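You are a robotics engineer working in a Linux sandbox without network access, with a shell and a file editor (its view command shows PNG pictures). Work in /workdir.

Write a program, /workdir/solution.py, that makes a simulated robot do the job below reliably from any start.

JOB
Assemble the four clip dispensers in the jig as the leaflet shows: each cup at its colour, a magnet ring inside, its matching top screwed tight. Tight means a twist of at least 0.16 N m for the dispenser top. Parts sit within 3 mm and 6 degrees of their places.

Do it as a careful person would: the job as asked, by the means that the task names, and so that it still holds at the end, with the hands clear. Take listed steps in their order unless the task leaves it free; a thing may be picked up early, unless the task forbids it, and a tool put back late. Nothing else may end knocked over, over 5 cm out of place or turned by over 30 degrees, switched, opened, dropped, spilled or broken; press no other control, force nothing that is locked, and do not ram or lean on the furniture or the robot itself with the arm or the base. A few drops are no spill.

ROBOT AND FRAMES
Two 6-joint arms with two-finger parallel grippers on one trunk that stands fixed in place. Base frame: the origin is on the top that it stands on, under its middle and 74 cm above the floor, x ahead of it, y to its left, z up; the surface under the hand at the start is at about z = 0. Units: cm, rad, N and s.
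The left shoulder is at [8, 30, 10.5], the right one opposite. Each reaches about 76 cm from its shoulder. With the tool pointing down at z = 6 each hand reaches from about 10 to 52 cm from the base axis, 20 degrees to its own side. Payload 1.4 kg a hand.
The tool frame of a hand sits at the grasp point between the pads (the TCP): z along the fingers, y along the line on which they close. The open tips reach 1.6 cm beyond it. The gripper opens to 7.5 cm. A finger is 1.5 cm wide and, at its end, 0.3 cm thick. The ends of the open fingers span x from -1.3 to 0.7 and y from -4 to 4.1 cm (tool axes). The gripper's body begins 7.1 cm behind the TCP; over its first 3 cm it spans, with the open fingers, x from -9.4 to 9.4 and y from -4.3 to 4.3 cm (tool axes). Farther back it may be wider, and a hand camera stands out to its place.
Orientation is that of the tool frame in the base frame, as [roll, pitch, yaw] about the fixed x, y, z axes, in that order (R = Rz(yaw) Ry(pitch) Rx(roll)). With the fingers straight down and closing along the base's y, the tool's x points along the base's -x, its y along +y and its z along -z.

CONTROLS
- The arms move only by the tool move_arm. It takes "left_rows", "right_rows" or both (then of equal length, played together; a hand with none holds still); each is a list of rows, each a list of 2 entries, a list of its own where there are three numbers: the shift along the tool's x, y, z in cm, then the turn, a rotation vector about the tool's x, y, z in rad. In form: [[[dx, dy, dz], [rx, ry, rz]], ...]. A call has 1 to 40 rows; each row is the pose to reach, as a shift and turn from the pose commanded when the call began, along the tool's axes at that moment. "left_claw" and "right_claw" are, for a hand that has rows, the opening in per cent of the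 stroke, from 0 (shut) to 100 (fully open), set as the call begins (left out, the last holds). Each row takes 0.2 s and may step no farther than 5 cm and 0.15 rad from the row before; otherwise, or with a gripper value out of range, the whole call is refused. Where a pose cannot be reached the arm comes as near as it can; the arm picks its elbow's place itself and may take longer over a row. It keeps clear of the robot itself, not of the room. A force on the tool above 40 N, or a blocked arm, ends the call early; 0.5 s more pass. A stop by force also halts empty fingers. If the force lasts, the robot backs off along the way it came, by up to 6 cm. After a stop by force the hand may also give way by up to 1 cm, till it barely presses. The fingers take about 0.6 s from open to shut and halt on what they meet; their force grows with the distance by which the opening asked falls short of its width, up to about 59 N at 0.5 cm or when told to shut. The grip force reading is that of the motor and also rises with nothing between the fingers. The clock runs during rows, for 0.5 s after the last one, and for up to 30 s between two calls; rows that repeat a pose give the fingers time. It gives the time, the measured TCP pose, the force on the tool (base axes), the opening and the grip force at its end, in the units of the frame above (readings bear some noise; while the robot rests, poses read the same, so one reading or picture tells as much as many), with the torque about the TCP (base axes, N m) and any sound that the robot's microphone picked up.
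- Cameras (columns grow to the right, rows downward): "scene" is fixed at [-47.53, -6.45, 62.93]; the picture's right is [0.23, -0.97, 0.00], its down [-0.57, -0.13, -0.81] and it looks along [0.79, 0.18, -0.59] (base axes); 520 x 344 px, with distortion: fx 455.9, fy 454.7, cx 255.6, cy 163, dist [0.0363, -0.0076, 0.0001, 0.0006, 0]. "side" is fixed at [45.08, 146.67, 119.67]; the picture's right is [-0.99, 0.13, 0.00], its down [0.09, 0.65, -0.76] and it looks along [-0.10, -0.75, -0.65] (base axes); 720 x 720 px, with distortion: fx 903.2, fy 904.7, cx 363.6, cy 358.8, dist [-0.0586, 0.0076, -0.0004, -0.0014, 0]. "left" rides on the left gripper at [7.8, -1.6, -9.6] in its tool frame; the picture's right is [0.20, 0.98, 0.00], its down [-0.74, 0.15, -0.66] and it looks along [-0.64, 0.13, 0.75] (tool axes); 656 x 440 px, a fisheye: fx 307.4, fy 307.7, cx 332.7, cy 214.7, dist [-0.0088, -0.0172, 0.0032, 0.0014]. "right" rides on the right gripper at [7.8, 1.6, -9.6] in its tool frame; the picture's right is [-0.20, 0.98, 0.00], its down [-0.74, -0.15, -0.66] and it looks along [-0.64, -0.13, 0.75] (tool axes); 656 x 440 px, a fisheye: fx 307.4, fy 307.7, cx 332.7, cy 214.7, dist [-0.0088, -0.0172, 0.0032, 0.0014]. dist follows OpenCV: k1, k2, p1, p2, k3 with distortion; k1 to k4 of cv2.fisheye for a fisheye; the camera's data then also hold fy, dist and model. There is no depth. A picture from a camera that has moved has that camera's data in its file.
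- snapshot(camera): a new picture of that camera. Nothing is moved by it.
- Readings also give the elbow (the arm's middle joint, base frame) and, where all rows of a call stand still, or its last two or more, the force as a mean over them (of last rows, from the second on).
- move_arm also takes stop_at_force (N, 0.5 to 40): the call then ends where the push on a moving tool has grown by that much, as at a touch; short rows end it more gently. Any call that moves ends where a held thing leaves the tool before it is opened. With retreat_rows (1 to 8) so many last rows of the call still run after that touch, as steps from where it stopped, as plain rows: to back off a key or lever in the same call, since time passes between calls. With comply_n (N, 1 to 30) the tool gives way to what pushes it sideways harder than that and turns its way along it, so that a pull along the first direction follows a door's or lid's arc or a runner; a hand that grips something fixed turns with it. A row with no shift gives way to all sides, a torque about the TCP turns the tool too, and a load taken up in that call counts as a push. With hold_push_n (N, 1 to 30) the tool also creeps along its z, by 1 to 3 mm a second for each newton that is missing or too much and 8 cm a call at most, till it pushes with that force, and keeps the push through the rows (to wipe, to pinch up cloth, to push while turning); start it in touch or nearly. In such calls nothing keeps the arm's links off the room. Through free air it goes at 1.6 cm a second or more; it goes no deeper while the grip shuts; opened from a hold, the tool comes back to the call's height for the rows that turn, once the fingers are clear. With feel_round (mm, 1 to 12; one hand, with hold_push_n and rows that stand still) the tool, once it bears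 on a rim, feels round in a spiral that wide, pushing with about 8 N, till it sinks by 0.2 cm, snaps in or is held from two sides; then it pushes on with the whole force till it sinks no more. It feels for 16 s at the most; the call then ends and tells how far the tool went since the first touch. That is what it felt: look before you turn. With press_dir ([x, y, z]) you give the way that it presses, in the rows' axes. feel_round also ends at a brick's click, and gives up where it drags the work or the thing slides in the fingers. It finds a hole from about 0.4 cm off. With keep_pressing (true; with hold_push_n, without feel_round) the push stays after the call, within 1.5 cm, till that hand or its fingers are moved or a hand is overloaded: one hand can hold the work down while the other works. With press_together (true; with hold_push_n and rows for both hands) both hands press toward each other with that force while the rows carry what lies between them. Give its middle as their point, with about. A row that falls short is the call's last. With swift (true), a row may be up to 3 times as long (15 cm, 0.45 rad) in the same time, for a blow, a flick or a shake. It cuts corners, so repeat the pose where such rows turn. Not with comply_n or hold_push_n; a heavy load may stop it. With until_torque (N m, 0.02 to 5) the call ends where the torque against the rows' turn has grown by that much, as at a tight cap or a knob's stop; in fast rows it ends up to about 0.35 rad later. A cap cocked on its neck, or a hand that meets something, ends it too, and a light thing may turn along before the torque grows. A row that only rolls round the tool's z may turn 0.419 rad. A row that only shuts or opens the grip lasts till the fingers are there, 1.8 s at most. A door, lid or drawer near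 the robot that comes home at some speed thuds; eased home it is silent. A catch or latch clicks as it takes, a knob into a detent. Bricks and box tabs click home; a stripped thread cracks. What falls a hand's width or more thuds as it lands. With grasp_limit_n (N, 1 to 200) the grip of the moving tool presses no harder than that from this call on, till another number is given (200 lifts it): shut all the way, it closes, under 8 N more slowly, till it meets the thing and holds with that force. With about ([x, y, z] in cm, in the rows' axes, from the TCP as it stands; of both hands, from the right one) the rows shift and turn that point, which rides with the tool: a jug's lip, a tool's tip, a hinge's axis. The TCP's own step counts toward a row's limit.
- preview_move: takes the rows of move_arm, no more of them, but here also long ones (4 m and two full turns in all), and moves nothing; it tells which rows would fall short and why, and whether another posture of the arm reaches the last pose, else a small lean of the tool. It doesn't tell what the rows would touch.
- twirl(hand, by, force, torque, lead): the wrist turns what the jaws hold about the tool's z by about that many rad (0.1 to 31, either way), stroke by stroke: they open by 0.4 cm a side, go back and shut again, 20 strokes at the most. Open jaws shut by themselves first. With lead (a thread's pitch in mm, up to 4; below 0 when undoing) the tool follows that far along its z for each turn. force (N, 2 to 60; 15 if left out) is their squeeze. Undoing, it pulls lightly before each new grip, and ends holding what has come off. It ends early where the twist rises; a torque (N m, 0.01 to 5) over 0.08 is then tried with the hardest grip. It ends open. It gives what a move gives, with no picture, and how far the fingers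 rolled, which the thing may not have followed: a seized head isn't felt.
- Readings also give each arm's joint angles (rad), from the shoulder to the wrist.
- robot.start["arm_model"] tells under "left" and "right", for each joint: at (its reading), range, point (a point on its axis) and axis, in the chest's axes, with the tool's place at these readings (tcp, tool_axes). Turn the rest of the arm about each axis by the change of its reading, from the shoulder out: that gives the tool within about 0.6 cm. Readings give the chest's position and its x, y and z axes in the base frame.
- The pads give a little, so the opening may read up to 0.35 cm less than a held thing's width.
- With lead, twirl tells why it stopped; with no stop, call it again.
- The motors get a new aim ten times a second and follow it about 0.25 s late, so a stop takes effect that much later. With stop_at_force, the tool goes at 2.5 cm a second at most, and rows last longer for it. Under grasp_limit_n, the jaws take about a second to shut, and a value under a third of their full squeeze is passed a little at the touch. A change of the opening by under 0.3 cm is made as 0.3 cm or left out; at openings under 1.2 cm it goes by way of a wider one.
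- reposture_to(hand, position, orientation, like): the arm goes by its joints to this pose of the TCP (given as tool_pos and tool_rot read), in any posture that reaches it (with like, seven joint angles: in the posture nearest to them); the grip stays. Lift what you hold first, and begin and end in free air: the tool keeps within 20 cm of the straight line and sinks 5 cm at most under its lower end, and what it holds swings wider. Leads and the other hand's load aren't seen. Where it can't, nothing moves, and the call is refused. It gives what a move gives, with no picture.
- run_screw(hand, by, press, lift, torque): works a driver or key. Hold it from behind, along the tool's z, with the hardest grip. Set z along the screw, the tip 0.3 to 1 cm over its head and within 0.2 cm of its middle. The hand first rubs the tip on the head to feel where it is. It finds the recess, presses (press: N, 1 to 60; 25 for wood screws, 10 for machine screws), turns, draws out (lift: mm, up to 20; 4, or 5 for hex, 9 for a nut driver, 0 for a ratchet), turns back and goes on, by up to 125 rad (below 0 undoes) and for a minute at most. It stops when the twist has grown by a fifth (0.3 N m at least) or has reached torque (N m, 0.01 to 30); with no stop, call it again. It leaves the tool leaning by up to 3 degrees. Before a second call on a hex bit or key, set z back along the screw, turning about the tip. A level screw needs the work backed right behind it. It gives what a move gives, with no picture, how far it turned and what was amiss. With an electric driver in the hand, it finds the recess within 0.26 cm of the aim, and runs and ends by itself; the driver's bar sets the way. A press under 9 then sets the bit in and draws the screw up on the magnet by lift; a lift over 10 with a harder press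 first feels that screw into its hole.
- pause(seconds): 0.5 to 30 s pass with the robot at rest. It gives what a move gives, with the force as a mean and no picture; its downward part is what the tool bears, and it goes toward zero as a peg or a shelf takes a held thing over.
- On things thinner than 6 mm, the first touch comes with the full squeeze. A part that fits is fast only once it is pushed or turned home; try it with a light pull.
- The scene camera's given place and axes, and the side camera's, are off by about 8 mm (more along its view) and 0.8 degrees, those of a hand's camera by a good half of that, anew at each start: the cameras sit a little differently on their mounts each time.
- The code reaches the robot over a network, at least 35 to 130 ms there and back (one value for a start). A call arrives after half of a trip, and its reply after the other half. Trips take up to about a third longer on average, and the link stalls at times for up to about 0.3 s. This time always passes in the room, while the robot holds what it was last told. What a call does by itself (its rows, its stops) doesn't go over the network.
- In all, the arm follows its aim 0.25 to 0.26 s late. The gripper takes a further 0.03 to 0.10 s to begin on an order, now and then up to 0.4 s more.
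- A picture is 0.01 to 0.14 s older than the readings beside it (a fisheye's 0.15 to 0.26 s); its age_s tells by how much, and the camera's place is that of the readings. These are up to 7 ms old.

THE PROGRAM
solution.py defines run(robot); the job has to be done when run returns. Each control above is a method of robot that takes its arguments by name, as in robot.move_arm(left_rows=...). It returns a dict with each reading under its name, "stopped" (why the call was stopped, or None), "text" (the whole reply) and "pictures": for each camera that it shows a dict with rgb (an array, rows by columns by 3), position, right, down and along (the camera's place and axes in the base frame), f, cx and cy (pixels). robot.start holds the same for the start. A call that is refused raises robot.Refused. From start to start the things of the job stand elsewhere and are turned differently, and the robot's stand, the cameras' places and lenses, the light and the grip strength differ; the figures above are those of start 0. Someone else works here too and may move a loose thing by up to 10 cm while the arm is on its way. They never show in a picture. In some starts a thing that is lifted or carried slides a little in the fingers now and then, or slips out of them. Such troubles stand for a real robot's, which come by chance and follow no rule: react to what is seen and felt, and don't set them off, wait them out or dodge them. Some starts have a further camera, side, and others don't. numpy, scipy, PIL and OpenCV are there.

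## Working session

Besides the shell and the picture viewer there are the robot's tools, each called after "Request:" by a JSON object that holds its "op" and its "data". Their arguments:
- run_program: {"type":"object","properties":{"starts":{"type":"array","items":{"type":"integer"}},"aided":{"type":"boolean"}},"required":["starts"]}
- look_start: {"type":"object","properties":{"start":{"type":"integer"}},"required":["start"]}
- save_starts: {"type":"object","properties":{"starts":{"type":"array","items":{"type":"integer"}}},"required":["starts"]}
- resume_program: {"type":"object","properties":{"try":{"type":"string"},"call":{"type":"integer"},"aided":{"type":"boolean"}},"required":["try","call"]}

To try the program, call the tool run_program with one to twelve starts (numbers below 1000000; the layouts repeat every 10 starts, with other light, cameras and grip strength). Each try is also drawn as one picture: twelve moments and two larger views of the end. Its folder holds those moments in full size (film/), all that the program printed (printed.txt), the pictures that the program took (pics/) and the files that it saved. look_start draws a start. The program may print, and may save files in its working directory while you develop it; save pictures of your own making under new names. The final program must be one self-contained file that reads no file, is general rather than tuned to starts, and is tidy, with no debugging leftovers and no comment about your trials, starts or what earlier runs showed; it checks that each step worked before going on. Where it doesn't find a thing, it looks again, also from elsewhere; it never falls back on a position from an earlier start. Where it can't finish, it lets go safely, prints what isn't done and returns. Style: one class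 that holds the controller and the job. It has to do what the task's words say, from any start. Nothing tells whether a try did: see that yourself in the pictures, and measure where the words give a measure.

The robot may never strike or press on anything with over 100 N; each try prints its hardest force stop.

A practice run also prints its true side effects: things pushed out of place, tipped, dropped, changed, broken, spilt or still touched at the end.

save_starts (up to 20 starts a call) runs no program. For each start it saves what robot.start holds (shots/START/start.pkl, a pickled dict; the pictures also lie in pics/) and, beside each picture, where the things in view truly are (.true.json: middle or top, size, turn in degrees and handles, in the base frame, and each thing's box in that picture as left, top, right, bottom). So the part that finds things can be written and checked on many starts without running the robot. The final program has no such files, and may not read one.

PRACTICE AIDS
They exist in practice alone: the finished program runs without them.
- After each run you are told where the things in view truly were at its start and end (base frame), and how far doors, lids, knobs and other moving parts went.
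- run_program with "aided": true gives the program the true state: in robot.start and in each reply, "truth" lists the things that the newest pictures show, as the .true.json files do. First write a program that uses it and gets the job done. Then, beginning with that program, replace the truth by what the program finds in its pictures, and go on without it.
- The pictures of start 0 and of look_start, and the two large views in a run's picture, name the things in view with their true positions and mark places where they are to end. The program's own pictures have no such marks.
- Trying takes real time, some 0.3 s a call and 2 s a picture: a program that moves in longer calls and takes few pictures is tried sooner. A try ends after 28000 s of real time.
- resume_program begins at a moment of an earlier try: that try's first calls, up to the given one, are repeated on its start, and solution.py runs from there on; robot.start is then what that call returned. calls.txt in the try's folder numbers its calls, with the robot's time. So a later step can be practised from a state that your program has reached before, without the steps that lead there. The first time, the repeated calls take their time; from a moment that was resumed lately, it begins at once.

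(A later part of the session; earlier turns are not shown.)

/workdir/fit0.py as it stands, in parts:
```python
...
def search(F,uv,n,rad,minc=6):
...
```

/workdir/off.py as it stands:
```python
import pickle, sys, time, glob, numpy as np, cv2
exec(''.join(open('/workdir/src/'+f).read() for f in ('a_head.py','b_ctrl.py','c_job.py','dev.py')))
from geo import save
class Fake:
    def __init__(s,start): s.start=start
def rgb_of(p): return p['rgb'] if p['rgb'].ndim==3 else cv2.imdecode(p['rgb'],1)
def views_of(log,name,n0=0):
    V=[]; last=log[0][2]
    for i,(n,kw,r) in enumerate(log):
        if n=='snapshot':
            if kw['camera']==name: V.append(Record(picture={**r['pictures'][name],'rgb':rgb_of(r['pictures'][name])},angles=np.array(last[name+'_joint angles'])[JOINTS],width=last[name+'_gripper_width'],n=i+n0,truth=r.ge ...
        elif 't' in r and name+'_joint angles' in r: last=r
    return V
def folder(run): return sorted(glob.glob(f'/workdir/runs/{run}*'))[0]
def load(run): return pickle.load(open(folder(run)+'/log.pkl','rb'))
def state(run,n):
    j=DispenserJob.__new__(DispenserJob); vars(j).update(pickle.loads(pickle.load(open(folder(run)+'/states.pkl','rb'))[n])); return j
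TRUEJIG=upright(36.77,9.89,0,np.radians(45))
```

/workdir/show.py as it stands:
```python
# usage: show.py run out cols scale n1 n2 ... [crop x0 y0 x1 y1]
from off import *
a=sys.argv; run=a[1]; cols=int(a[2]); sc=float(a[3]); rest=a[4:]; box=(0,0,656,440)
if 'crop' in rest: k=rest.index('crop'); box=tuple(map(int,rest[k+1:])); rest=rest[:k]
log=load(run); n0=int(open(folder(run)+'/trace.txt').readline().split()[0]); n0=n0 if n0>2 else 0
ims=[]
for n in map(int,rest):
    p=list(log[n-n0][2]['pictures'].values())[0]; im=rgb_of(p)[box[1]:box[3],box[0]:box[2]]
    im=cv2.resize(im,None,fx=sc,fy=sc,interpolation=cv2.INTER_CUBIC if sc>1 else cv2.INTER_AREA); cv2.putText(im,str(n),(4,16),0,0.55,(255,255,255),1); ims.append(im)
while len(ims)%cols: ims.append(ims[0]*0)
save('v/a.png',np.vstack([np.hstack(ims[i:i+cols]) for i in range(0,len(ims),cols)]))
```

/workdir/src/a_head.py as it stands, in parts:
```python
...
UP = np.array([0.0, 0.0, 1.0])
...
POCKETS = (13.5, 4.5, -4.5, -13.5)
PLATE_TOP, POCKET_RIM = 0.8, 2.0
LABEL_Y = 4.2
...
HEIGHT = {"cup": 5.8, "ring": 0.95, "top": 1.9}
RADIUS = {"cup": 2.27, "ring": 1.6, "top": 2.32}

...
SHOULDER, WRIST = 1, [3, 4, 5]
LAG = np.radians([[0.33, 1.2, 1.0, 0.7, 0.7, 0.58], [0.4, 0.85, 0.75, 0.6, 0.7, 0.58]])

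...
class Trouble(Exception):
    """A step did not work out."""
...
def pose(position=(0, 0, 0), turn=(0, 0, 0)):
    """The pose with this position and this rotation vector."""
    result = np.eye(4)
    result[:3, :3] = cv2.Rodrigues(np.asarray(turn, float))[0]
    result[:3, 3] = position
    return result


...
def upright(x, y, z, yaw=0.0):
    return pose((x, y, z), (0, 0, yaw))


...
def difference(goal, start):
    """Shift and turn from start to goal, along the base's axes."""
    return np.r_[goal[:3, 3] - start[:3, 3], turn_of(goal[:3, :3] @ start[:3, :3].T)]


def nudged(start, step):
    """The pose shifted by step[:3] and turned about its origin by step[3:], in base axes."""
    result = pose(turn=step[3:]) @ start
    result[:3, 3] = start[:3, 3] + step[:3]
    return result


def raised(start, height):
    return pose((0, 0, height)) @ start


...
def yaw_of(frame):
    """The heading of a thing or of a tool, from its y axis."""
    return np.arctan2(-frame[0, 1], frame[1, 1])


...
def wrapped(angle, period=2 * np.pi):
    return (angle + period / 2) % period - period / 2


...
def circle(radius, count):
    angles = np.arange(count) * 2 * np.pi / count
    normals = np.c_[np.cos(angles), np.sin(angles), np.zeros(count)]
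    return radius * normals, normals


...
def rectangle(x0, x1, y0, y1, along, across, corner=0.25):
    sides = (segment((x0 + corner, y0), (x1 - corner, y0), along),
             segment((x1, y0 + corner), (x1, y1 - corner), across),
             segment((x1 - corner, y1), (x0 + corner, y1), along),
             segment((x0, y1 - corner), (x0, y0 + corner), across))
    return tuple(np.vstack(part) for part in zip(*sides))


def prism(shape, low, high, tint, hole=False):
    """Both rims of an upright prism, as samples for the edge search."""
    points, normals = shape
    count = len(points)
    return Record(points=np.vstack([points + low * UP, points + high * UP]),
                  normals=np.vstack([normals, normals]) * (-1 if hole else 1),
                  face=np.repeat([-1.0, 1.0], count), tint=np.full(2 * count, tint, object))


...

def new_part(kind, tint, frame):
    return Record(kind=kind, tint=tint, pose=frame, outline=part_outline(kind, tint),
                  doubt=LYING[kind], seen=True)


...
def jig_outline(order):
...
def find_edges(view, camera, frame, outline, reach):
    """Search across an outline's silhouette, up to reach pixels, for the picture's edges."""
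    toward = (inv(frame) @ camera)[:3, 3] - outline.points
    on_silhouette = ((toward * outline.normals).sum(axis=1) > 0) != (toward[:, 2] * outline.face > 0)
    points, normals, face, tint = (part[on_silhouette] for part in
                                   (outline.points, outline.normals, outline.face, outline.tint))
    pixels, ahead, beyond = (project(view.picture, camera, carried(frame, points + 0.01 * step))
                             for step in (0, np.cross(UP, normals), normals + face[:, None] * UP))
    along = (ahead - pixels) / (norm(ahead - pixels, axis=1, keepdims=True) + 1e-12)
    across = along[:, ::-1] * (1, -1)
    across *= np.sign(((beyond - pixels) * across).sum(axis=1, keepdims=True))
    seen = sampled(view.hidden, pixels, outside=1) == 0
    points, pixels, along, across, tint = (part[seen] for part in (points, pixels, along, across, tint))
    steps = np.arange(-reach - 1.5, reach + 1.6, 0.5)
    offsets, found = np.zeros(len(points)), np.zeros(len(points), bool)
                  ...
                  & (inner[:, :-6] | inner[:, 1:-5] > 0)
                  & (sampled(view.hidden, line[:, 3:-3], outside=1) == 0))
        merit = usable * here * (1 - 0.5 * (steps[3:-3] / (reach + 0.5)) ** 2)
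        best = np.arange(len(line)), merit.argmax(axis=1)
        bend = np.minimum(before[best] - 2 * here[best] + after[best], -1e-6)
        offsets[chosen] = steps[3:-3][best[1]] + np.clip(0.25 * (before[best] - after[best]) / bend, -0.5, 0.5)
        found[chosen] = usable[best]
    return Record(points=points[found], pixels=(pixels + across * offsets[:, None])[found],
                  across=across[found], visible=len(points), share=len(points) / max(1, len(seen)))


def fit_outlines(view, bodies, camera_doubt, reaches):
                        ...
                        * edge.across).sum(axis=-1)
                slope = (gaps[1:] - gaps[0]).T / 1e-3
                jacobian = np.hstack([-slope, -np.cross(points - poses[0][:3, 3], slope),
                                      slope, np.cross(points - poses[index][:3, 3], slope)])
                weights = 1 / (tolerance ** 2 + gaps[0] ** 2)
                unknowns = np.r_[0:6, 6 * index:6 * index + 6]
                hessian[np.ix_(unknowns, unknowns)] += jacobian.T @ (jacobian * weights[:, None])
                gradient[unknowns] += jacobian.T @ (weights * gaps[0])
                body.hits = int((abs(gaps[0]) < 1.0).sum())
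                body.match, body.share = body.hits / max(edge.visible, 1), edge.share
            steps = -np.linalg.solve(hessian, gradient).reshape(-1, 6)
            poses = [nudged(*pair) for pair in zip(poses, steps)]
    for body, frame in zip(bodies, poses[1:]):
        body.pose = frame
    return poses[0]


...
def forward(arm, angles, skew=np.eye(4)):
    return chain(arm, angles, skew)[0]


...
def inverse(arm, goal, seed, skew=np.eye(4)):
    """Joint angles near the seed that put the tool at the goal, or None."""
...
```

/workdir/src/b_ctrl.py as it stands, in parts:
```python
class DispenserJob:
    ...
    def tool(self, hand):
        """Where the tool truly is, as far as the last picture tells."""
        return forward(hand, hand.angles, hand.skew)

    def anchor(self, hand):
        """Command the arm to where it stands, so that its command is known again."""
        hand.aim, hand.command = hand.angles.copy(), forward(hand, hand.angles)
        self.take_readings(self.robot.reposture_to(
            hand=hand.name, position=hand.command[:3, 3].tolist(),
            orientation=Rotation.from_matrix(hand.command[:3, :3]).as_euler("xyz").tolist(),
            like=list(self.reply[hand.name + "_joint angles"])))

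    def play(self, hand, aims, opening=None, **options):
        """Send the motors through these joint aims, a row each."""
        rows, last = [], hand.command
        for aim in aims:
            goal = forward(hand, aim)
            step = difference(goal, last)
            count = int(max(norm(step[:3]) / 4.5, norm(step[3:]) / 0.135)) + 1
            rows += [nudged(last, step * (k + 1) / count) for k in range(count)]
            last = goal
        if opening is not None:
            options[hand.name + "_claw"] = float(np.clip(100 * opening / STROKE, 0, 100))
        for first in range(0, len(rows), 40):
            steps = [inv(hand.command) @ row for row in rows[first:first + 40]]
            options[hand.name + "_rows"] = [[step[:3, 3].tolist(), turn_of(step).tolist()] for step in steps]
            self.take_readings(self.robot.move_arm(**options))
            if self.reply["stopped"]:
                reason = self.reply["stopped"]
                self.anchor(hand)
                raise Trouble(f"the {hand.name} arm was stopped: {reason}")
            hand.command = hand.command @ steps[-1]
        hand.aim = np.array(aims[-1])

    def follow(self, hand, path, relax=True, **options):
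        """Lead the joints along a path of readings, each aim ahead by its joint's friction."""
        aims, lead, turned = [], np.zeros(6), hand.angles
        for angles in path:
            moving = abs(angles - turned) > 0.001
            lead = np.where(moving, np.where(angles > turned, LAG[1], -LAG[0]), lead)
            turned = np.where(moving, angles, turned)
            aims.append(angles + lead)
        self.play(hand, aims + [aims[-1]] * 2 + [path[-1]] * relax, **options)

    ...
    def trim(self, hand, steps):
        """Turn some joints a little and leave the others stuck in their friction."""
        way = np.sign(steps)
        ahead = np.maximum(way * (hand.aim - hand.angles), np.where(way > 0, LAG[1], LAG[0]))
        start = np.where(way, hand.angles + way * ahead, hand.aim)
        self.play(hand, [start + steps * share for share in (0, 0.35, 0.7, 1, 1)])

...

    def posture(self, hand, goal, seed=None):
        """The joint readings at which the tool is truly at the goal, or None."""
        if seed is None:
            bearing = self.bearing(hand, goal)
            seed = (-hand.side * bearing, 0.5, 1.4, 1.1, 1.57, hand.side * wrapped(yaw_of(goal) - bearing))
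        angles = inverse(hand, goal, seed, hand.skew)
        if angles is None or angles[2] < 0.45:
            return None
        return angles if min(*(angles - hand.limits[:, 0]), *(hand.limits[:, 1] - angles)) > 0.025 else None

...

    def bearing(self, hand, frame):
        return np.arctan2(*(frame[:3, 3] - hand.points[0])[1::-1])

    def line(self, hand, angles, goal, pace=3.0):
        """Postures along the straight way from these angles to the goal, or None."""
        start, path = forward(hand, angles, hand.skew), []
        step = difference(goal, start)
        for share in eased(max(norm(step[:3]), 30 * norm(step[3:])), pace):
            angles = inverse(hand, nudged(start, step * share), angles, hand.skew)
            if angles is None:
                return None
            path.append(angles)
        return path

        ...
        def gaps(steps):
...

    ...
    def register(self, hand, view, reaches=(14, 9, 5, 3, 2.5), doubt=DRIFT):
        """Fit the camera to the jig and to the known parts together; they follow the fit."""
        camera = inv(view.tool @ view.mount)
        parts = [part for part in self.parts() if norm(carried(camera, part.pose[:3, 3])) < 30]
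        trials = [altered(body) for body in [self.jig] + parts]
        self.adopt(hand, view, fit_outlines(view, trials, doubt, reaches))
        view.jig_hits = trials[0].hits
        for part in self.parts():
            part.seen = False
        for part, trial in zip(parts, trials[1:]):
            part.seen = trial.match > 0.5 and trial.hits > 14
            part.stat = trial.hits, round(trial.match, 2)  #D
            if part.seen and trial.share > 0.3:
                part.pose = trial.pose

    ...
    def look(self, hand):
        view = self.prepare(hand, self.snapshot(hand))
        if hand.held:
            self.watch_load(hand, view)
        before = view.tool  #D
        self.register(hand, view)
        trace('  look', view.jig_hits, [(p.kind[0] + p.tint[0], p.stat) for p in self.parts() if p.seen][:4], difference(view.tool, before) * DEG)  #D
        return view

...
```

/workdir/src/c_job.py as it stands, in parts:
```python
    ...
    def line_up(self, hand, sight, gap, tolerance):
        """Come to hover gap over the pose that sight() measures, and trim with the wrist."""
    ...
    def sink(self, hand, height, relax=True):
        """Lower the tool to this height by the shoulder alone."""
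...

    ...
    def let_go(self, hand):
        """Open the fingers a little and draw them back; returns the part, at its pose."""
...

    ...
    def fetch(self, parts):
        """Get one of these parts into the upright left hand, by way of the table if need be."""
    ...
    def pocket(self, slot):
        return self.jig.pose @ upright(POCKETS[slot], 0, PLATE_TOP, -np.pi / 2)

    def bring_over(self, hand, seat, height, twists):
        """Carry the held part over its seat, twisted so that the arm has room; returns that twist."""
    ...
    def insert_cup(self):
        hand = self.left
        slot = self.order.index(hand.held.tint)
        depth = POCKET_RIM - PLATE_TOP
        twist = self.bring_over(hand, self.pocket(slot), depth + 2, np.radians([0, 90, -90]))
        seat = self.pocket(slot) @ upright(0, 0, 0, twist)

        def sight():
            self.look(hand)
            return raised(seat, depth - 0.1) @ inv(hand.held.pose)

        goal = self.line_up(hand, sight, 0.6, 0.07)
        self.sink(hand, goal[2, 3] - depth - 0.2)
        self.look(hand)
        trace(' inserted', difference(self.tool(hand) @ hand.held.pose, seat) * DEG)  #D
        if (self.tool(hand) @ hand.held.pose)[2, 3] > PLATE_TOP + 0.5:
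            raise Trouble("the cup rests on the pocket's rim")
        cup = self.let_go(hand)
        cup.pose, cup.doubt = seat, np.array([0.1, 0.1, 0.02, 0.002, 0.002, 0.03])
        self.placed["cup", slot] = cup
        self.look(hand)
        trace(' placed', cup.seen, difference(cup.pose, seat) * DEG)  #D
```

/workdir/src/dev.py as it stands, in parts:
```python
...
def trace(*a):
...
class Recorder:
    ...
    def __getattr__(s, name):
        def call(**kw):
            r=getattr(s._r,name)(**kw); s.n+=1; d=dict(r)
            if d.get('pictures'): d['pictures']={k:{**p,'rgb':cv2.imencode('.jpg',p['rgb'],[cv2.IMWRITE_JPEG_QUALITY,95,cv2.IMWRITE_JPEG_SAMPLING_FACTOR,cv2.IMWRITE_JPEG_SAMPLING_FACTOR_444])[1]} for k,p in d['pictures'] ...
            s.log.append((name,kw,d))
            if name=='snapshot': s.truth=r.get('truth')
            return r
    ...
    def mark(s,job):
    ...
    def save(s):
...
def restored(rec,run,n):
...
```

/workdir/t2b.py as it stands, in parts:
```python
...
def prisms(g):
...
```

```bash
cd /workdir; cat > ed.py <<'EOF'
def edit(f,*pairs):
    p='/workdir/src/'+f; s=open(p).read()
    for a,b in zip(pairs[::2],pairs[1::2]):
        if isinstance(a,tuple):
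            i=s.index(a[0]); k=s.index(a[1],i) if a[1] else len(s); s=s[:i]+b+s[k:]
        else:
            assert s.count(a)==1,(s.count(a),a); s=s.replace(a,b)
    open(p,'w').write(s)
EOF
python3 - <<'EOF'
from ed import edit
edit('a_head.py',
('def prism(','def new_part'),'''def prism(shape, low, high, tint, hole=False, faint_top=False):
    """Both rims of an upright prism, as samples for the edge search.

    The upper rim may be faint: its samples then help the fit, but are not missed.
    """
    points, normals = shape
    count = len(points)
    return Record(points=np.vstack([points + low * UP, points + high * UP]),
                  normals=np.vstack([normals, normals]) * (-1 if hole else 1),
                  face=np.repeat([-1.0, 1.0], count), tint=np.full(2 * count, tint, object),
                  sure=np.repeat([True, not faint_top], count))


def joined(prisms):
    return Record(**{key: np.concatenate([getattr(part, key) for part in prisms]) for key in vars(prisms[0])})


def neck_outline(tint):
    return joined([prism(circle(1.87, 36), 5.25, 5.75, tint), prism(circle(1.62, 24), 5.38, 5.7, tint, hole=True)])


def part_outline(kind, tint):
    if kind == "cup":
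        foot = rectangle(-2.25, 2.25, -2.25, 2.25, 16, 16, 0.35)
        return joined([prism(foot, 0.06, 1.25, tint, faint_top=True), neck_outline(tint)])
    if kind == "ring":
        return joined([prism(circle(1.6, 36), 0.06, 0.85, tint),
                       prism(circle(0.97, 18), 0.0, 0.9, tint, hole=True)])
    return joined([prism(circle(2.29, 44), 0.0, 1.8, tint),
                   prism(circle(0.96, 18), 1.66, 1.77, tint, hole=True)])


''',
'''    points, normals, face, tint = (part[on_silhouette] for part in
                                   (outline.points, outline.normals, outline.face, outline.tint))
''','''    points, normals, face, tint, sure = (part[on_silhouette] for part in vars(outline).values())
''',
'''across=across[found], visible=len(points), share=len(points) / max(1, len(seen)))''',
'''across=across[found], sure=sure[seen][found], visible=sure[seen].sum(),
                  share=sure[seen].sum() / max(1, sure.sum()))''',
"body.hits = int((abs(gaps[0]) < 1.0).sum())","body.hits = int((edge.sure & (abs(gaps[0]) < 1.0)).sum())",
'''LAG = np.radians([[0.33, 1.2, 1.0, 0.7, 0.7, 0.58], [0.4, 0.85, 0.75, 0.6, 0.7, 0.58]])''',
'''LAG = np.radians([[0.33, 0.3, 0.75, 0.65, 0.65, 0.6], [0.4, 0.3, 0.75, 0.6, 0.7, 0.65]])
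LAG_PER_REACH = np.radians([[0, 0.032, 0.015, 0, 0, 0], [0, 0.02, 0, 0, 0, 0]])''',
"PLATE_TOP, POCKET_RIM = 0.8, 2.0","PLATE_TOP, POCKET_FLOOR, POCKET_RIM = 0.8, 0.85, 2.0")
edit('b_ctrl.py',
'''        for aim in aims:
            goal = forward(hand, aim)
''','''        aims = np.clip(aims, hand.limits[:, 0] + 0.005, hand.limits[:, 1] - 0.005)
        for aim in aims:
            goal = forward(hand, aim)
''',
('            if self.reply["stopped"]:','    def follow'),'''            reason = self.reply["stopped"]
            if reason or "out of reach" in self.reply["text"]:
                self.anchor(hand)
                raise Trouble(f"the {hand.name} arm was stopped: {reason or 'out of reach'}")
            hand.command = hand.command @ steps[-1]
        hand.aim = aims[-1]

    def lead(self, hand, angles, way):
        """How far each aim has to run ahead for its joint to turn this way."""
        reach = norm(forward(hand, angles)[:2, 3] - hand.points[0, :2])
        back, ahead = LAG + reach * LAG_PER_REACH
        return np.where(way > 0, ahead, -back) * (way != 0)

''',
"lead = np.where(moving, np.where(angles > turned, LAG[1], -LAG[0]), lead)","lead = np.where(moving, self.lead(hand, angles, angles - turned), lead)",
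"ahead = np.maximum(way * (hand.aim - hand.angles), np.where(way > 0, LAG[1], LAG[0]))","ahead = np.maximum(way * (hand.aim - hand.angles), way * self.lead(hand, hand.angles, way))",
"for share in (0, 0.35, 0.7, 1, 1)])","for share in (0.3, 0.7, 1, 1)])",
('    def posture(','    def bearing'),'''    def solve(self, hand, goal, seed):
        """The joint readings at which the tool is truly at the goal, and how far out of range they are."""
        if seed is None:
            bearing = self.bearing(hand, goal)
            seed = (-hand.side * bearing, 0.5, 1.4, 1.1, 1.57, hand.side * wrapped(yaw_of(goal) - bearing))
        angles = inverse(hand, goal, seed, hand.skew)
        if angles is None or angles[2] < 0.45:
            return None, 0.12
        return angles, 0.025 + max(*(hand.limits[:, 0] - angles), *(angles - hand.limits[:, 1]))

    def posture(self, hand, goal, seed=None):
        angles, excess = self.solve(hand, goal, seed)
        return None if excess > 0 else angles

    def leaning(self, hand, goal, seed=None):
        """As posture, but with the fingers swung outward as far as the wrist's range asks."""
        bearing, lean = self.bearing(hand, goal), 0
        for _ in range(12):
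            turn = lean * np.array([0, 0, 0, np.sin(bearing), -np.cos(bearing), 0])
            angles, excess = self.solve(hand, nudged(goal, turn), seed)
            if excess <= 0:
                return angles if lean < 0.5 else None
            lean += 0.003 + 0.4 * excess
        return None

''',
"angles = inverse(hand, nudged(start, step * share), angles, hand.skew)","angles = self.leaning(hand, nudged(start, step * share), angles)",
)
edit('c_job.py',
"POCKETS[slot], 0, PLATE_TOP,","POCKETS[slot], 0, POCKET_FLOOR,",
"depth = POCKET_RIM - PLATE_TOP","depth = POCKET_RIM - POCKET_FLOOR",
'''        self.sink(hand, goal[2, 3] - depth - 0.2)
''','''        self.sink(hand, goal[2, 3] - depth - 0.1)
        hand.held.outline = neck_outline(hand.held.tint)
''',
"[2, 3] > PLATE_TOP + 0.5:","[2, 3] > POCKET_FLOOR + 0.5:",
"np.array([0.1, 0.1, 0.02, 0.002, 0.002, 0.03])","np.array([0.1, 0.1, 0.1, 1e-4, 1e-4, 1e-4])",
)
open('src/c_job.py','a').write('''
    def insert_ring(self, slot):
        hand, cup = self.left, self.placed["cup", slot]
        mouth = lambda twist: upright(*cup.pose[:2, 3], POCKET_FLOOR + MOUTH, yaw_of(self.pocket(slot)) + twist)
        twist = self.bring_over(hand, mouth(0), 2.5, np.radians([0, -30, 30, -60, 60, -90]))

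        def sight():
            self.look(hand)
            trace('   cup', cup.seen, cup.stat, difference(cup.pose, self.pocket(slot))[:3])  #D
            return raised(mouth(twist), -0.1) @ inv(hand.held.pose)

        goal = self.line_up(hand, sight, 0.6, 0.05)
        self.sink(hand, goal[2, 3] - 0.4)
        self.look(hand)
        trace(' inserted', difference(self.tool(hand) @ hand.held.pose, mouth(twist)) * DEG)  #D
        ring = self.let_go(hand)
        self.placed["ring", slot] = ring
        self.look(hand)

    def seat_top(self):
        hand = self.left
        slot = self.order.index(hand.held.tint)
        cup = self.placed["cup", slot]
        mouth = lambda twist: upright(*cup.pose[:2, 3], POCKET_FLOOR + MOUTH, yaw_of(self.pocket(slot)) + twist)
        twist = self.bring_over(hand, mouth(0), 3.5, np.radians([0, -30, 30, -60, 60, -90]))

        def sight():
            self.look(hand)
            trace('   cup', cup.seen, cup.stat, difference(cup.pose, self.pocket(slot))[:3])  #D
            return raised(mouth(twist), -0.1) @ inv(hand.held.pose)

        goal = self.line_up(hand, sight, 0.6, 0.06)
        self.sink(hand, goal[2, 3] - 1.5, False)
        self.look(hand)
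        trace(' seated', difference(self.tool(hand) @ hand.held.pose, mouth(twist)) * DEG, self.reply['left_wrist_force'])  #D
''')
edit('a_head.py','RADIUS = {"cup"','MOUTH = 5.75\nRADIUS = {"cup"')
EOF
cat > src/exp4.py <<'EOF'
def run(robot):
    rec=Recorder(robot); j=restored(rec,'007_start1',32)
    for p in j.loose: p.outline=part_outline(p.kind,p.tint)
    c=j.placed['cup',0]; c.outline=neck_outline('red'); c.doubt=np.array([0.1,0.1,0.1,1e-4,1e-4,1e-4])
    t0=time.time()
    try:
        j.anchor(j.left)
        j.fetch([p for p in j.loose if p.kind=='ring']); rec.mark(j)
        j.insert_ring(0); rec.mark(j)
    except Exception:
        trace(traceback.format_exc()); print(traceback.format_exc()[-300:])
    finally:
        trace('real',time.time()-t0,'cpu',time.process_time()); rec.save()
EOF
./mk exp4
```

```text
(no output)
```

Request:
{"op": "resume_program", "data": {"try": "007_start1", "call": 32, "aided": true}}

```text
start 1: the program ran to its end; ended at 63 s after 3 calls; force stops 0; side effects: none; picture: runs/008_start1/film.png
truly, at the start (base frame, cm): dispenser cup middle [45.2, 40.4, 2.9], turned -113.0 degrees; magnet ring middle [25.8, 29.9, 0.5], turned -57.0 degrees; dispenser cup middle [54.6, 15.8, 2.9], turned -147.0 degrees; magnet ring middle [31.5, 21.4, 0.5], turned -76.0 degrees; dispenser cup middle [64.3, 37.3, 2.9], turned -154.0 degrees; magnet ring middle [28.5, 16.1, 0.5], turned -60.0 degrees; dispenser cup middle [51.7, 28.4, 2.9], turned -124.0 degrees; magnet ring middle [19.4, 3.0, 0.5], turned -23.0 degrees; dispenser top middle [25.3, -17.3, 1.0], turned -12.0 degrees; dispenser top middle [12.4, 0.4, 1.0], turned -32.0 degrees; dispenser top middle [18.8, -5.9, 1.0], turned -69.0 degrees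; dispenser top middle [8.1, -9.8, 1.0], turned -39.0 degrees; postal box lid flap middle [55.8, 58.6, 0.2], turned to 0.0 degrees (shut 90.0, open 0.0); leaflet middle [58.0, -4.2, 13.3], turned -139.0 degrees; postal box left lid wing middle [69.4, 56.9, 0.2], turned to 0.0 degrees (shut 90.0, open 0.0); postal box lid middle [61.9, 64.7, 0.2], turned to 0.0 degrees (shut 90.0, open 0.0)
truly, at the end (base frame, cm): dispenser cup middle [46.3, 19.4, 3.8], turned -135.0 degrees; magnet ring middle [25.8, 29.9, 0.5], turned -57.0 degrees; dispenser cup middle [54.6, 15.8, 2.9], turned -147.0 degrees; magnet ring middle [31.5, 21.4, 0.5], turned -76.0 degrees; dispenser cup middle [64.3, 37.3, 2.9], turned -154.0 degrees; magnet ring middle [28.5, 16.1, 0.5], turned -60.0 degrees; dispenser cup middle [51.7, 28.4, 2.9], turned -124.0 degrees; magnet ring middle [19.4, 3.0, 0.5], turned -23.0 degrees; dispenser top middle [25.3, -17.3, 1.0], turned -12.0 degrees; dispenser top middle [12.4, 0.4, 1.0], turned -32.0 degrees; dispenser top middle [18.8, -5.9, 1.0], turned -69.0 degrees; dispenser top middle [8.1, -9.8, 1.0], turned -39.0 degrees; leaflet middle [58.0, -4.2, 13.3], turned -139.0 degrees
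truly, parts that move: postal box lid flap turns from 90 (shut) to 0 (open) degrees: 0 at the start, 0 to 0 on the way, 0 at the end; postal box left lid wing turns from 90 (shut) to 0 (open) degrees: 0 at the start, 0 to 0 on the way, 0 at the end; postal box lid turns from 90 (shut) to 0 (open) degrees: 0 at the start, 0 to 0 on the way, 0 at the end; postal box right lid wing turns from 90 (shut) to 0 (open) degrees: 0 at the start, 0 to 0 on the way, 0 at the end
~^^^^^^^^^^^^^^^^^^^^^^^^^^^^^^^^^^^^^^^^^^^^^^^^^^^^^^^^^
  File "solution.py", line 361, in find_edges
    points, normals, face, tint, sure = (part[on_silhouette] for part in vars(outline).values())
    ^^^^^^^^^^^^^^^^^^^^^^^^^^^^^^^^^
ValueError: not enough values to unpack (expected 5, got 4)
```

```bash
cd /workdir; ls runs; cut -c1-170 runs/008*/trace.txt | sed 's/  */ /g'| head -90
```

```text
002_start1
003_start0
004_start0
004_start1
005_start1
005_start3
005_start5
006_start1
006_start5
007_start1
008_start1
33 PICK left ring black [29.09 16.59] yaw -30.17 tilt 0.00 room 1.39
33 travel left [29.04 16.62 6.94] 24 short -0.20 zmax 11.18
35 Traceback (most recent call last):
 File "solution.py", line 1259, in run
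 j.fetch([p for p in j.loose if p.kind=='ring']); rec.mark(j)
 ~~~~~~~^^^^^^^^^^^^^^^^^^^^^^^^^^^^^^^^^^^^^^^^
 File "solution.py", line 1148, in fetch
 self.pick(grasp)
 ~~~~~~~~~^^^^^^^
 File "solution.py", line 1065, in pick
 self.scan(self.look(hand))
 ~~~~~~~~~^^^^^^
 File "solution.py", line 895, in look
 self.register(hand, view)
 ~~~~~~~~~~~~~^^^^^^^^^^^^
 File "solution.py", line 870, in register
 self.adopt(hand, view, fit_outlines(view, trials, doubt, reaches))
 ~~~~~~~~~~~~^^^^^^^^^^^^^^^^^^^^^^^^^^^^^^
 File "solution.py", line 402, in fit_outlines
 edges = [find_edges(view, poses[0] @ view.mount, frame, body.outline, reach)
 ~~~~~~~~~~^^^^^^^^^^^^^^^^^^^^^^^^^^^^^^^^^^^^^^^^^^^^^^^^^^^^^^^^^
 File "solution.py", line 361, in find_edges
 points, normals, face, tint, sure = (part[on_silhouette] for part in vars(outline).values())
 ^^^^^^^^^^^^^^^^^^^^^^^^^^^^^^^^^
ValueError: not enough values to unpack (expected 5, got 4)

35 real 10.38 cpu 0.79
```

```bash
cd /workdir; python3 - <<'EOF'
from ed import edit
edit('dev.py',
"r=getattr(s._r,name)(**kw); s.n+=1; d=dict(r)","t0=time.time(); r=getattr(s._r,name)(**kw); s.n+=1; d=dict(r); d['real']=time.time()-t0",
"    return j\n","""    return fresh(j)
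def fresh(j):
    j.jig.outline=jig_outline(j.order)
    for p in j.loose+[h.held for h in (j.left,j.right) if h.held]: p.outline=part_outline(p.kind,p.tint)
    for (k,_),p in j.placed.items(): p.outline=neck_outline(p.tint) if k=='cup' else part_outline(p.kind,p.tint)
    return j
""")
EOF
./mk exp4
```

```text
(no output)
```

Request:
{"op": "resume_program", "data": {"try": "007_start1", "call": 32, "aided": true}}

```text
start 1: the program ran to its end; ended at 93 s after 22 calls; force stops 0; side effects: none; picture: runs/009_start1/film.png
truly, at the start (base frame, cm): dispenser cup middle [45.2, 40.4, 2.9], turned -113.0 degrees; magnet ring middle [25.8, 29.9, 0.5], turned -57.0 degrees; dispenser cup middle [54.6, 15.8, 2.9], turned -147.0 degrees; magnet ring middle [31.5, 21.4, 0.5], turned -76.0 degrees; dispenser cup middle [64.3, 37.3, 2.9], turned -154.0 degrees; magnet ring middle [28.5, 16.1, 0.5], turned -60.0 degrees; dispenser cup middle [51.7, 28.4, 2.9], turned -124.0 degrees; magnet ring middle [19.4, 3.0, 0.5], turned -23.0 degrees; dispenser top middle [25.3, -17.3, 1.0], turned -12.0 degrees; dispenser top middle [12.4, 0.4, 1.0], turned -32.0 degrees; dispenser top middle [18.8, -5.9, 1.0], turned -69.0 degrees; dispenser top middle [8.1, -9.8, 1.0], turned -39.0 degrees; postal box lid flap middle [55.8, 58.6, 0.2], turned to 0.0 degrees (shut 90.0, open 0.0); leaflet middle [58.0, -4.2, 13.3], turned -139.0 degrees; postal box left lid wing middle [69.4, 56.9, 0.2], turned to 0.0 degrees (shut 90.0, open 0.0); postal box lid middle [61.9, 64.7, 0.2], turned to 0.0 degrees (shut 90.0, open 0.0)
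truly, at the end (base frame, cm): dispenser cup middle [46.3, 19.4, 3.8], turned -135.0 degrees; magnet ring middle [25.8, 29.9, 0.5], turned -57.0 degrees; dispenser cup middle [54.6, 15.8, 2.9], turned -147.0 degrees; magnet ring middle [31.5, 21.4, 0.5], turned -76.0 degrees; dispenser cup middle [64.3, 37.3, 2.9], turned -154.0 degrees; magnet ring middle [46.4, 19.7, 7.0], turned -134.0 degrees; dispenser cup middle [51.7, 28.4, 2.9], turned -124.0 degrees; magnet ring middle [19.4, 3.0, 0.5], turned -23.0 degrees; dispenser top middle [25.3, -17.3, 1.0], turned -12.0 degrees; dispenser top middle [12.4, 0.4, 1.0], turned -32.0 degrees; dispenser top middle [18.8, -5.9, 1.0], turned -69.0 degrees; dispenser top middle [8.1, -9.8, 1.0], turned -39.0 degrees; leaflet middle [58.0, -4.2, 13.3], turned -139.0 degrees; postal box lid flap middle [55.8, 58.6, 0.2], turned to 0.0 degrees (shut 90.0, open 0.0)
truly, parts that move: postal box lid flap turns from 90 (shut) to 0 (open) degrees: 0 at the start, 0 to 0 on the way, 0 at the end; postal box left lid wing turns from 90 (shut) to 0 (open) degrees: 0 at the start, 0 to 0 on the way, 0 at the end; postal box lid turns from 90 (shut) to 0 (open) degrees: 0 at the start, 0 to 0 on the way, 0 at the end
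```

```bash
cd /workdir; cut -c1-170 runs/009*/trace.txt | sed 's/  */ /g'| head -90; python3 - <<'EOF'
from off import *
log=load('009'); print([(a[0],round(r['real'],1),r.get('t')) for a,b,r in log[1:]])
EOF
```

```text
33 PICK left ring black [29.09 16.59] yaw -30.17 tilt 0.00 room 1.39
33 travel left [29.04 16.62 6.94] 24 short -0.20 zmax 11.18
35 look 202 [('rb', (51, np.float64(0.94))), ('rb', (51, np.float64(0.94))), ('rb', (42, np.float64(0.78))), ('tb', (15, np.float64(1.0)))] [-0.45 -0.22 0.01 0.33 0.
35 new ring black [26.29 30.49] 0.00 47 0.87 [array([20.16, 3.39]), array([32.04, 21.96]), array([29.1, 16.6])]
37 look 156 [('rb', (40, np.float64(0.74))), ('rb', (50, np.float64(0.93))), ('rb', (52, np.float64(0.96))), ('rb', (47, np.float64(0.87)))] [-0.01 0.05 0.07 0.08 -0
37 line_up 0 miss [ 0.08 -0.07 -0.03 -0.32 -0.23 -0.1 ] h 0.91 rest tilt 0.14 [ 0. 2.05 0. -0.27 -0.09 -0.11]
39 look 135 [('rb', (37, np.float64(0.69))), ('rb', (50, np.float64(0.93))), ('rb', (50, np.float64(0.93))), ('rb', (47, np.float64(0.87)))] [ 0. -0. -0.04 -0.04 -0
39 at grasp [ 0.08 -0.07 -0.11 -0.24 -0.16 -0.12]
40 closed 3.09 38.50
42 load 41 0.93 [-0.09 0.06 0.07 -0.11 -0.18 -0. ]
42 look 172 [('rb', (39, np.float64(0.72))), ('rb', (50, np.float64(0.93))), ('rb', (47, np.float64(0.87))), ('tg', (30, np.float64(0.97)))] [ 0. -0.02 -0.05 0.01 0
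42 MARK
42 OVER -60.00 1.05
42 travel left [46.87 20.34 11.21] 40 short -0.19 zmax 11.40
45 load 40 0.91 [-0.09 0.02 0.12 -0.46 -1.29 -0.01]
45 look 199 [('cb', (74, np.float64(0.97))), ('cy', (37, np.float64(0.88))), ('cr', (32, np.float64(0.91)))] [ 0.28 0.05 0.03 0.33 -0.07 0.07]
45 cup True (32, np.float64(0.91)) [0.04 0.03 0.09]
45 line_up 0 miss [-0.36 0.08 -0.01 -0.22 -2.97 0.1 ] h 2.62 rest tilt 3.82 [ 0. 3.75 0. 0.83 -0.17 0.17]
47 load 40 0.91 [-0.07 0.01 0.08 0.02 -0. 0. ]
47 look 204 [('cb', (68, np.float64(0.89))), ('cy', (39, np.float64(0.8))), ('cr', (15, np.float64(1.0)))] [-0.04 0.13 -0.03 -0.07 0.06 0.17]
47 cup True (15, np.float64(1.0)) [0.04 0.03 0.09]
47 line_up 1 miss [ 0.09 -0.17 -0. 0.26 -0. -0.22] h 0.45 rest tilt 0.82 [ 0. 0.58 0. -0.31 -0.44 -0.24]
49 load 39 0.89 [ 0.04 -0.02 -0.05 -0.1 -0.04 -0. ]
49 look 203 [('cb', (72, np.float64(0.95))), ('cy', (37, np.float64(0.82))), ('cr', (21, np.float64(0.95)))] [-0. 0.14 0.07 0.29 -0.05 0.1 ]
49 cup True (21, np.float64(0.95)) [0.04 0.04 0.07]
49 line_up 2 miss [-0.04 -0.04 0. 0.64 0.27 0.07] h 0.48 rest tilt 0.83 [ 0. 0.66 0. 0.04 -0.19 0.06]
51 load 29 0.66 [-0.04 0.02 0.05 -0.12 -0.28 -0. ]
51 look 198 [('cb', (73, np.float64(0.96))), ('cy', (38, np.float64(0.81))), ('rb', (18, np.float64(0.53)))] [ 0.03 -0.07 -0.01 -0.24 -0.07 -0.1 ]
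51 inserted [ 0.04 -0. -0.26 -0.84 -0.15 -0.06]
54 look 210 [('cb', (75, np.float64(0.99))), ('cy', (33, np.float64(0.8))), ('cr', (32, np.float64(0.53)))] [ 0.07 -0.1 0.07 0.09 0.05 0.06]
54 MARK
54 real 74.61 cpu 2.14
[('r', 1.0, 56.9), ('m', 7.8, 63.2), ('s', 1.5, None), ('m', 3.3, 66.3), ('s', 1.4, None), ('m', 3.1, 68.9), ('s', 1.5, None), ('m', 2.3, 70.4), ('m', 3.8, 72.4), ('s', 1.2, None), ('m', 17.7, 81.3), ('m', 2.5, 82.5), ('s', 1.9, None), ('m', 4.9, 85.1), ('s', 1.4, None), ('m', 3.0, 86.7), ('s', 1.6, None), ('m', 5.3, 89.3), ('s', 1.4, None), ('m', 1.8, 90.5), ('m', 2.9, 92.9), ('s', 1.5, None)]
```

```bash
cd /workdir; sed -i 's/part.stat = trial.hits, round(trial.match, 2)/part.stat = f"{trial.hits}\/{trial.match:.2f}"/; s/\[(p.kind\[0\] + p.tint\[0\], p.stat) for p in self.parts() if p.seen\]\[:4\]/" ".join([p.kind[0] + p.tint[0] + p.stat for p in self.parts() if p.seen][:3])/' src/b_ctrl.py; python3 show.py 009 3 2.2 39 42 45 49 51 54 crop 230 90 430 290
```

```text
Traceback (most recent call last):
  File "/workdir/show.py", line 8, in <module>
    p=list(log[n-n0][2]['pictures'].values())[0]; im=rgb_of(p)[box[1]:box[3],box[0]:box[2]]
      ~~~~~~~~~~~~~~~~~~~~~~~~~~~~~~~~~~~~~~~^^^
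IndexError: list index out of range
```

View /workdir/v/a.png

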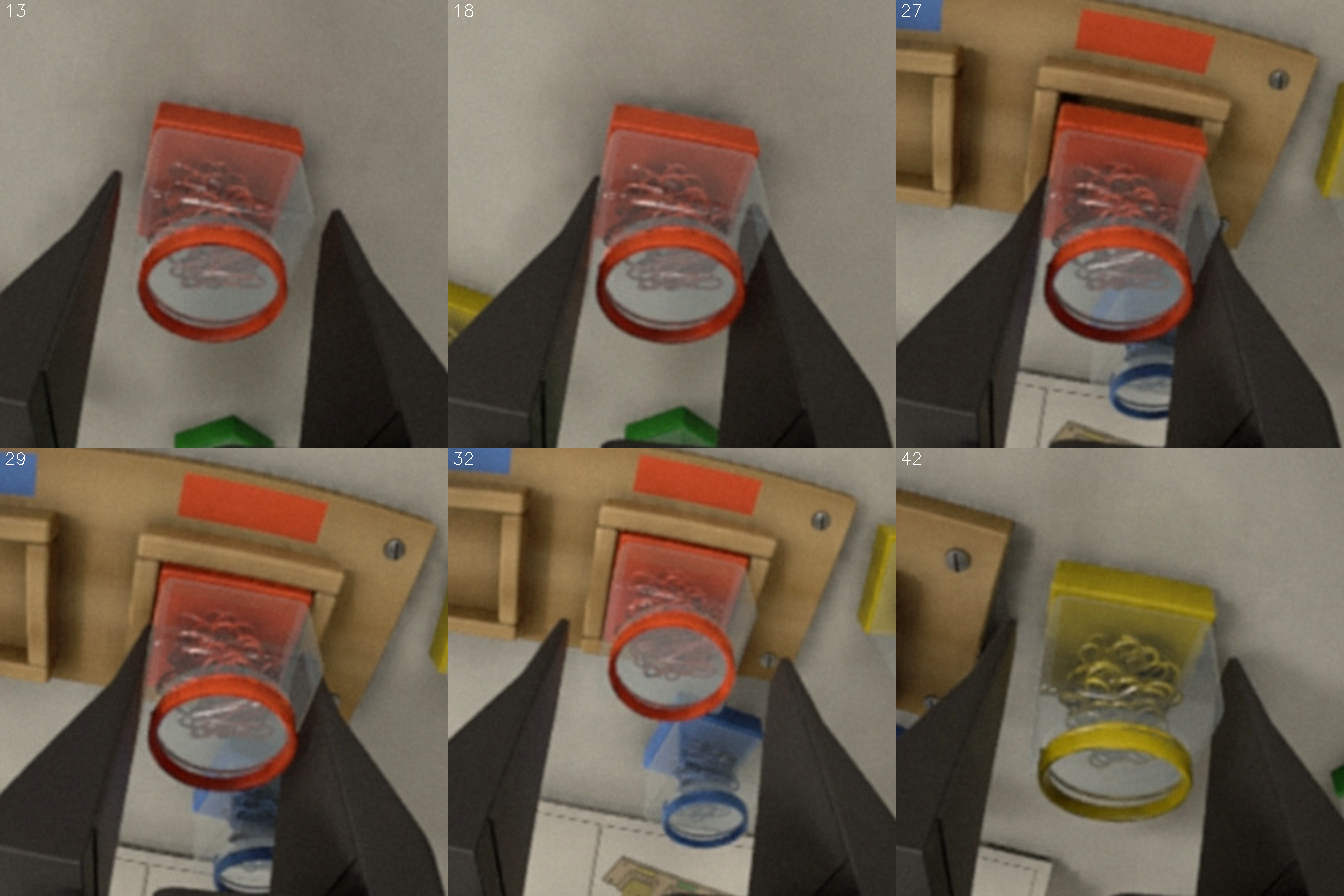

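```bash
cd /workdir; ls; ls runs; wc -l src/*
```

```text
__pycache__
crop.py
ed.py
fit0.py
fit003.pkl
fit003b.pkl
geo.py
lib0.py
mk
mont.py
off.py
pics
runs
shots
show.py
solution.py
src
start0
t1.py
t10.py
t11.py
t12.py
t13.py
t14.py
t15.py
t16.py
t17.py
t18.py
t19.py
t2.py
t2b.py
t3.py
t4.py
t5.py
t6.py
t7.py
t8.py
t9.py
v
002_start1
003_start0
004_start0
004_start1
005_start1
005_start3
005_start5
006_start1
006_start5
007_start1
008_start1
009_start1
  558 src/a_head.py
  413 src/b_ctrl.py
  253 src/c_job.py
   32 src/dev.py
   29 src/exp1.py
   17 src/exp2.py
   11 src/exp3.py
   13 src/exp4.py
 1326 total
```

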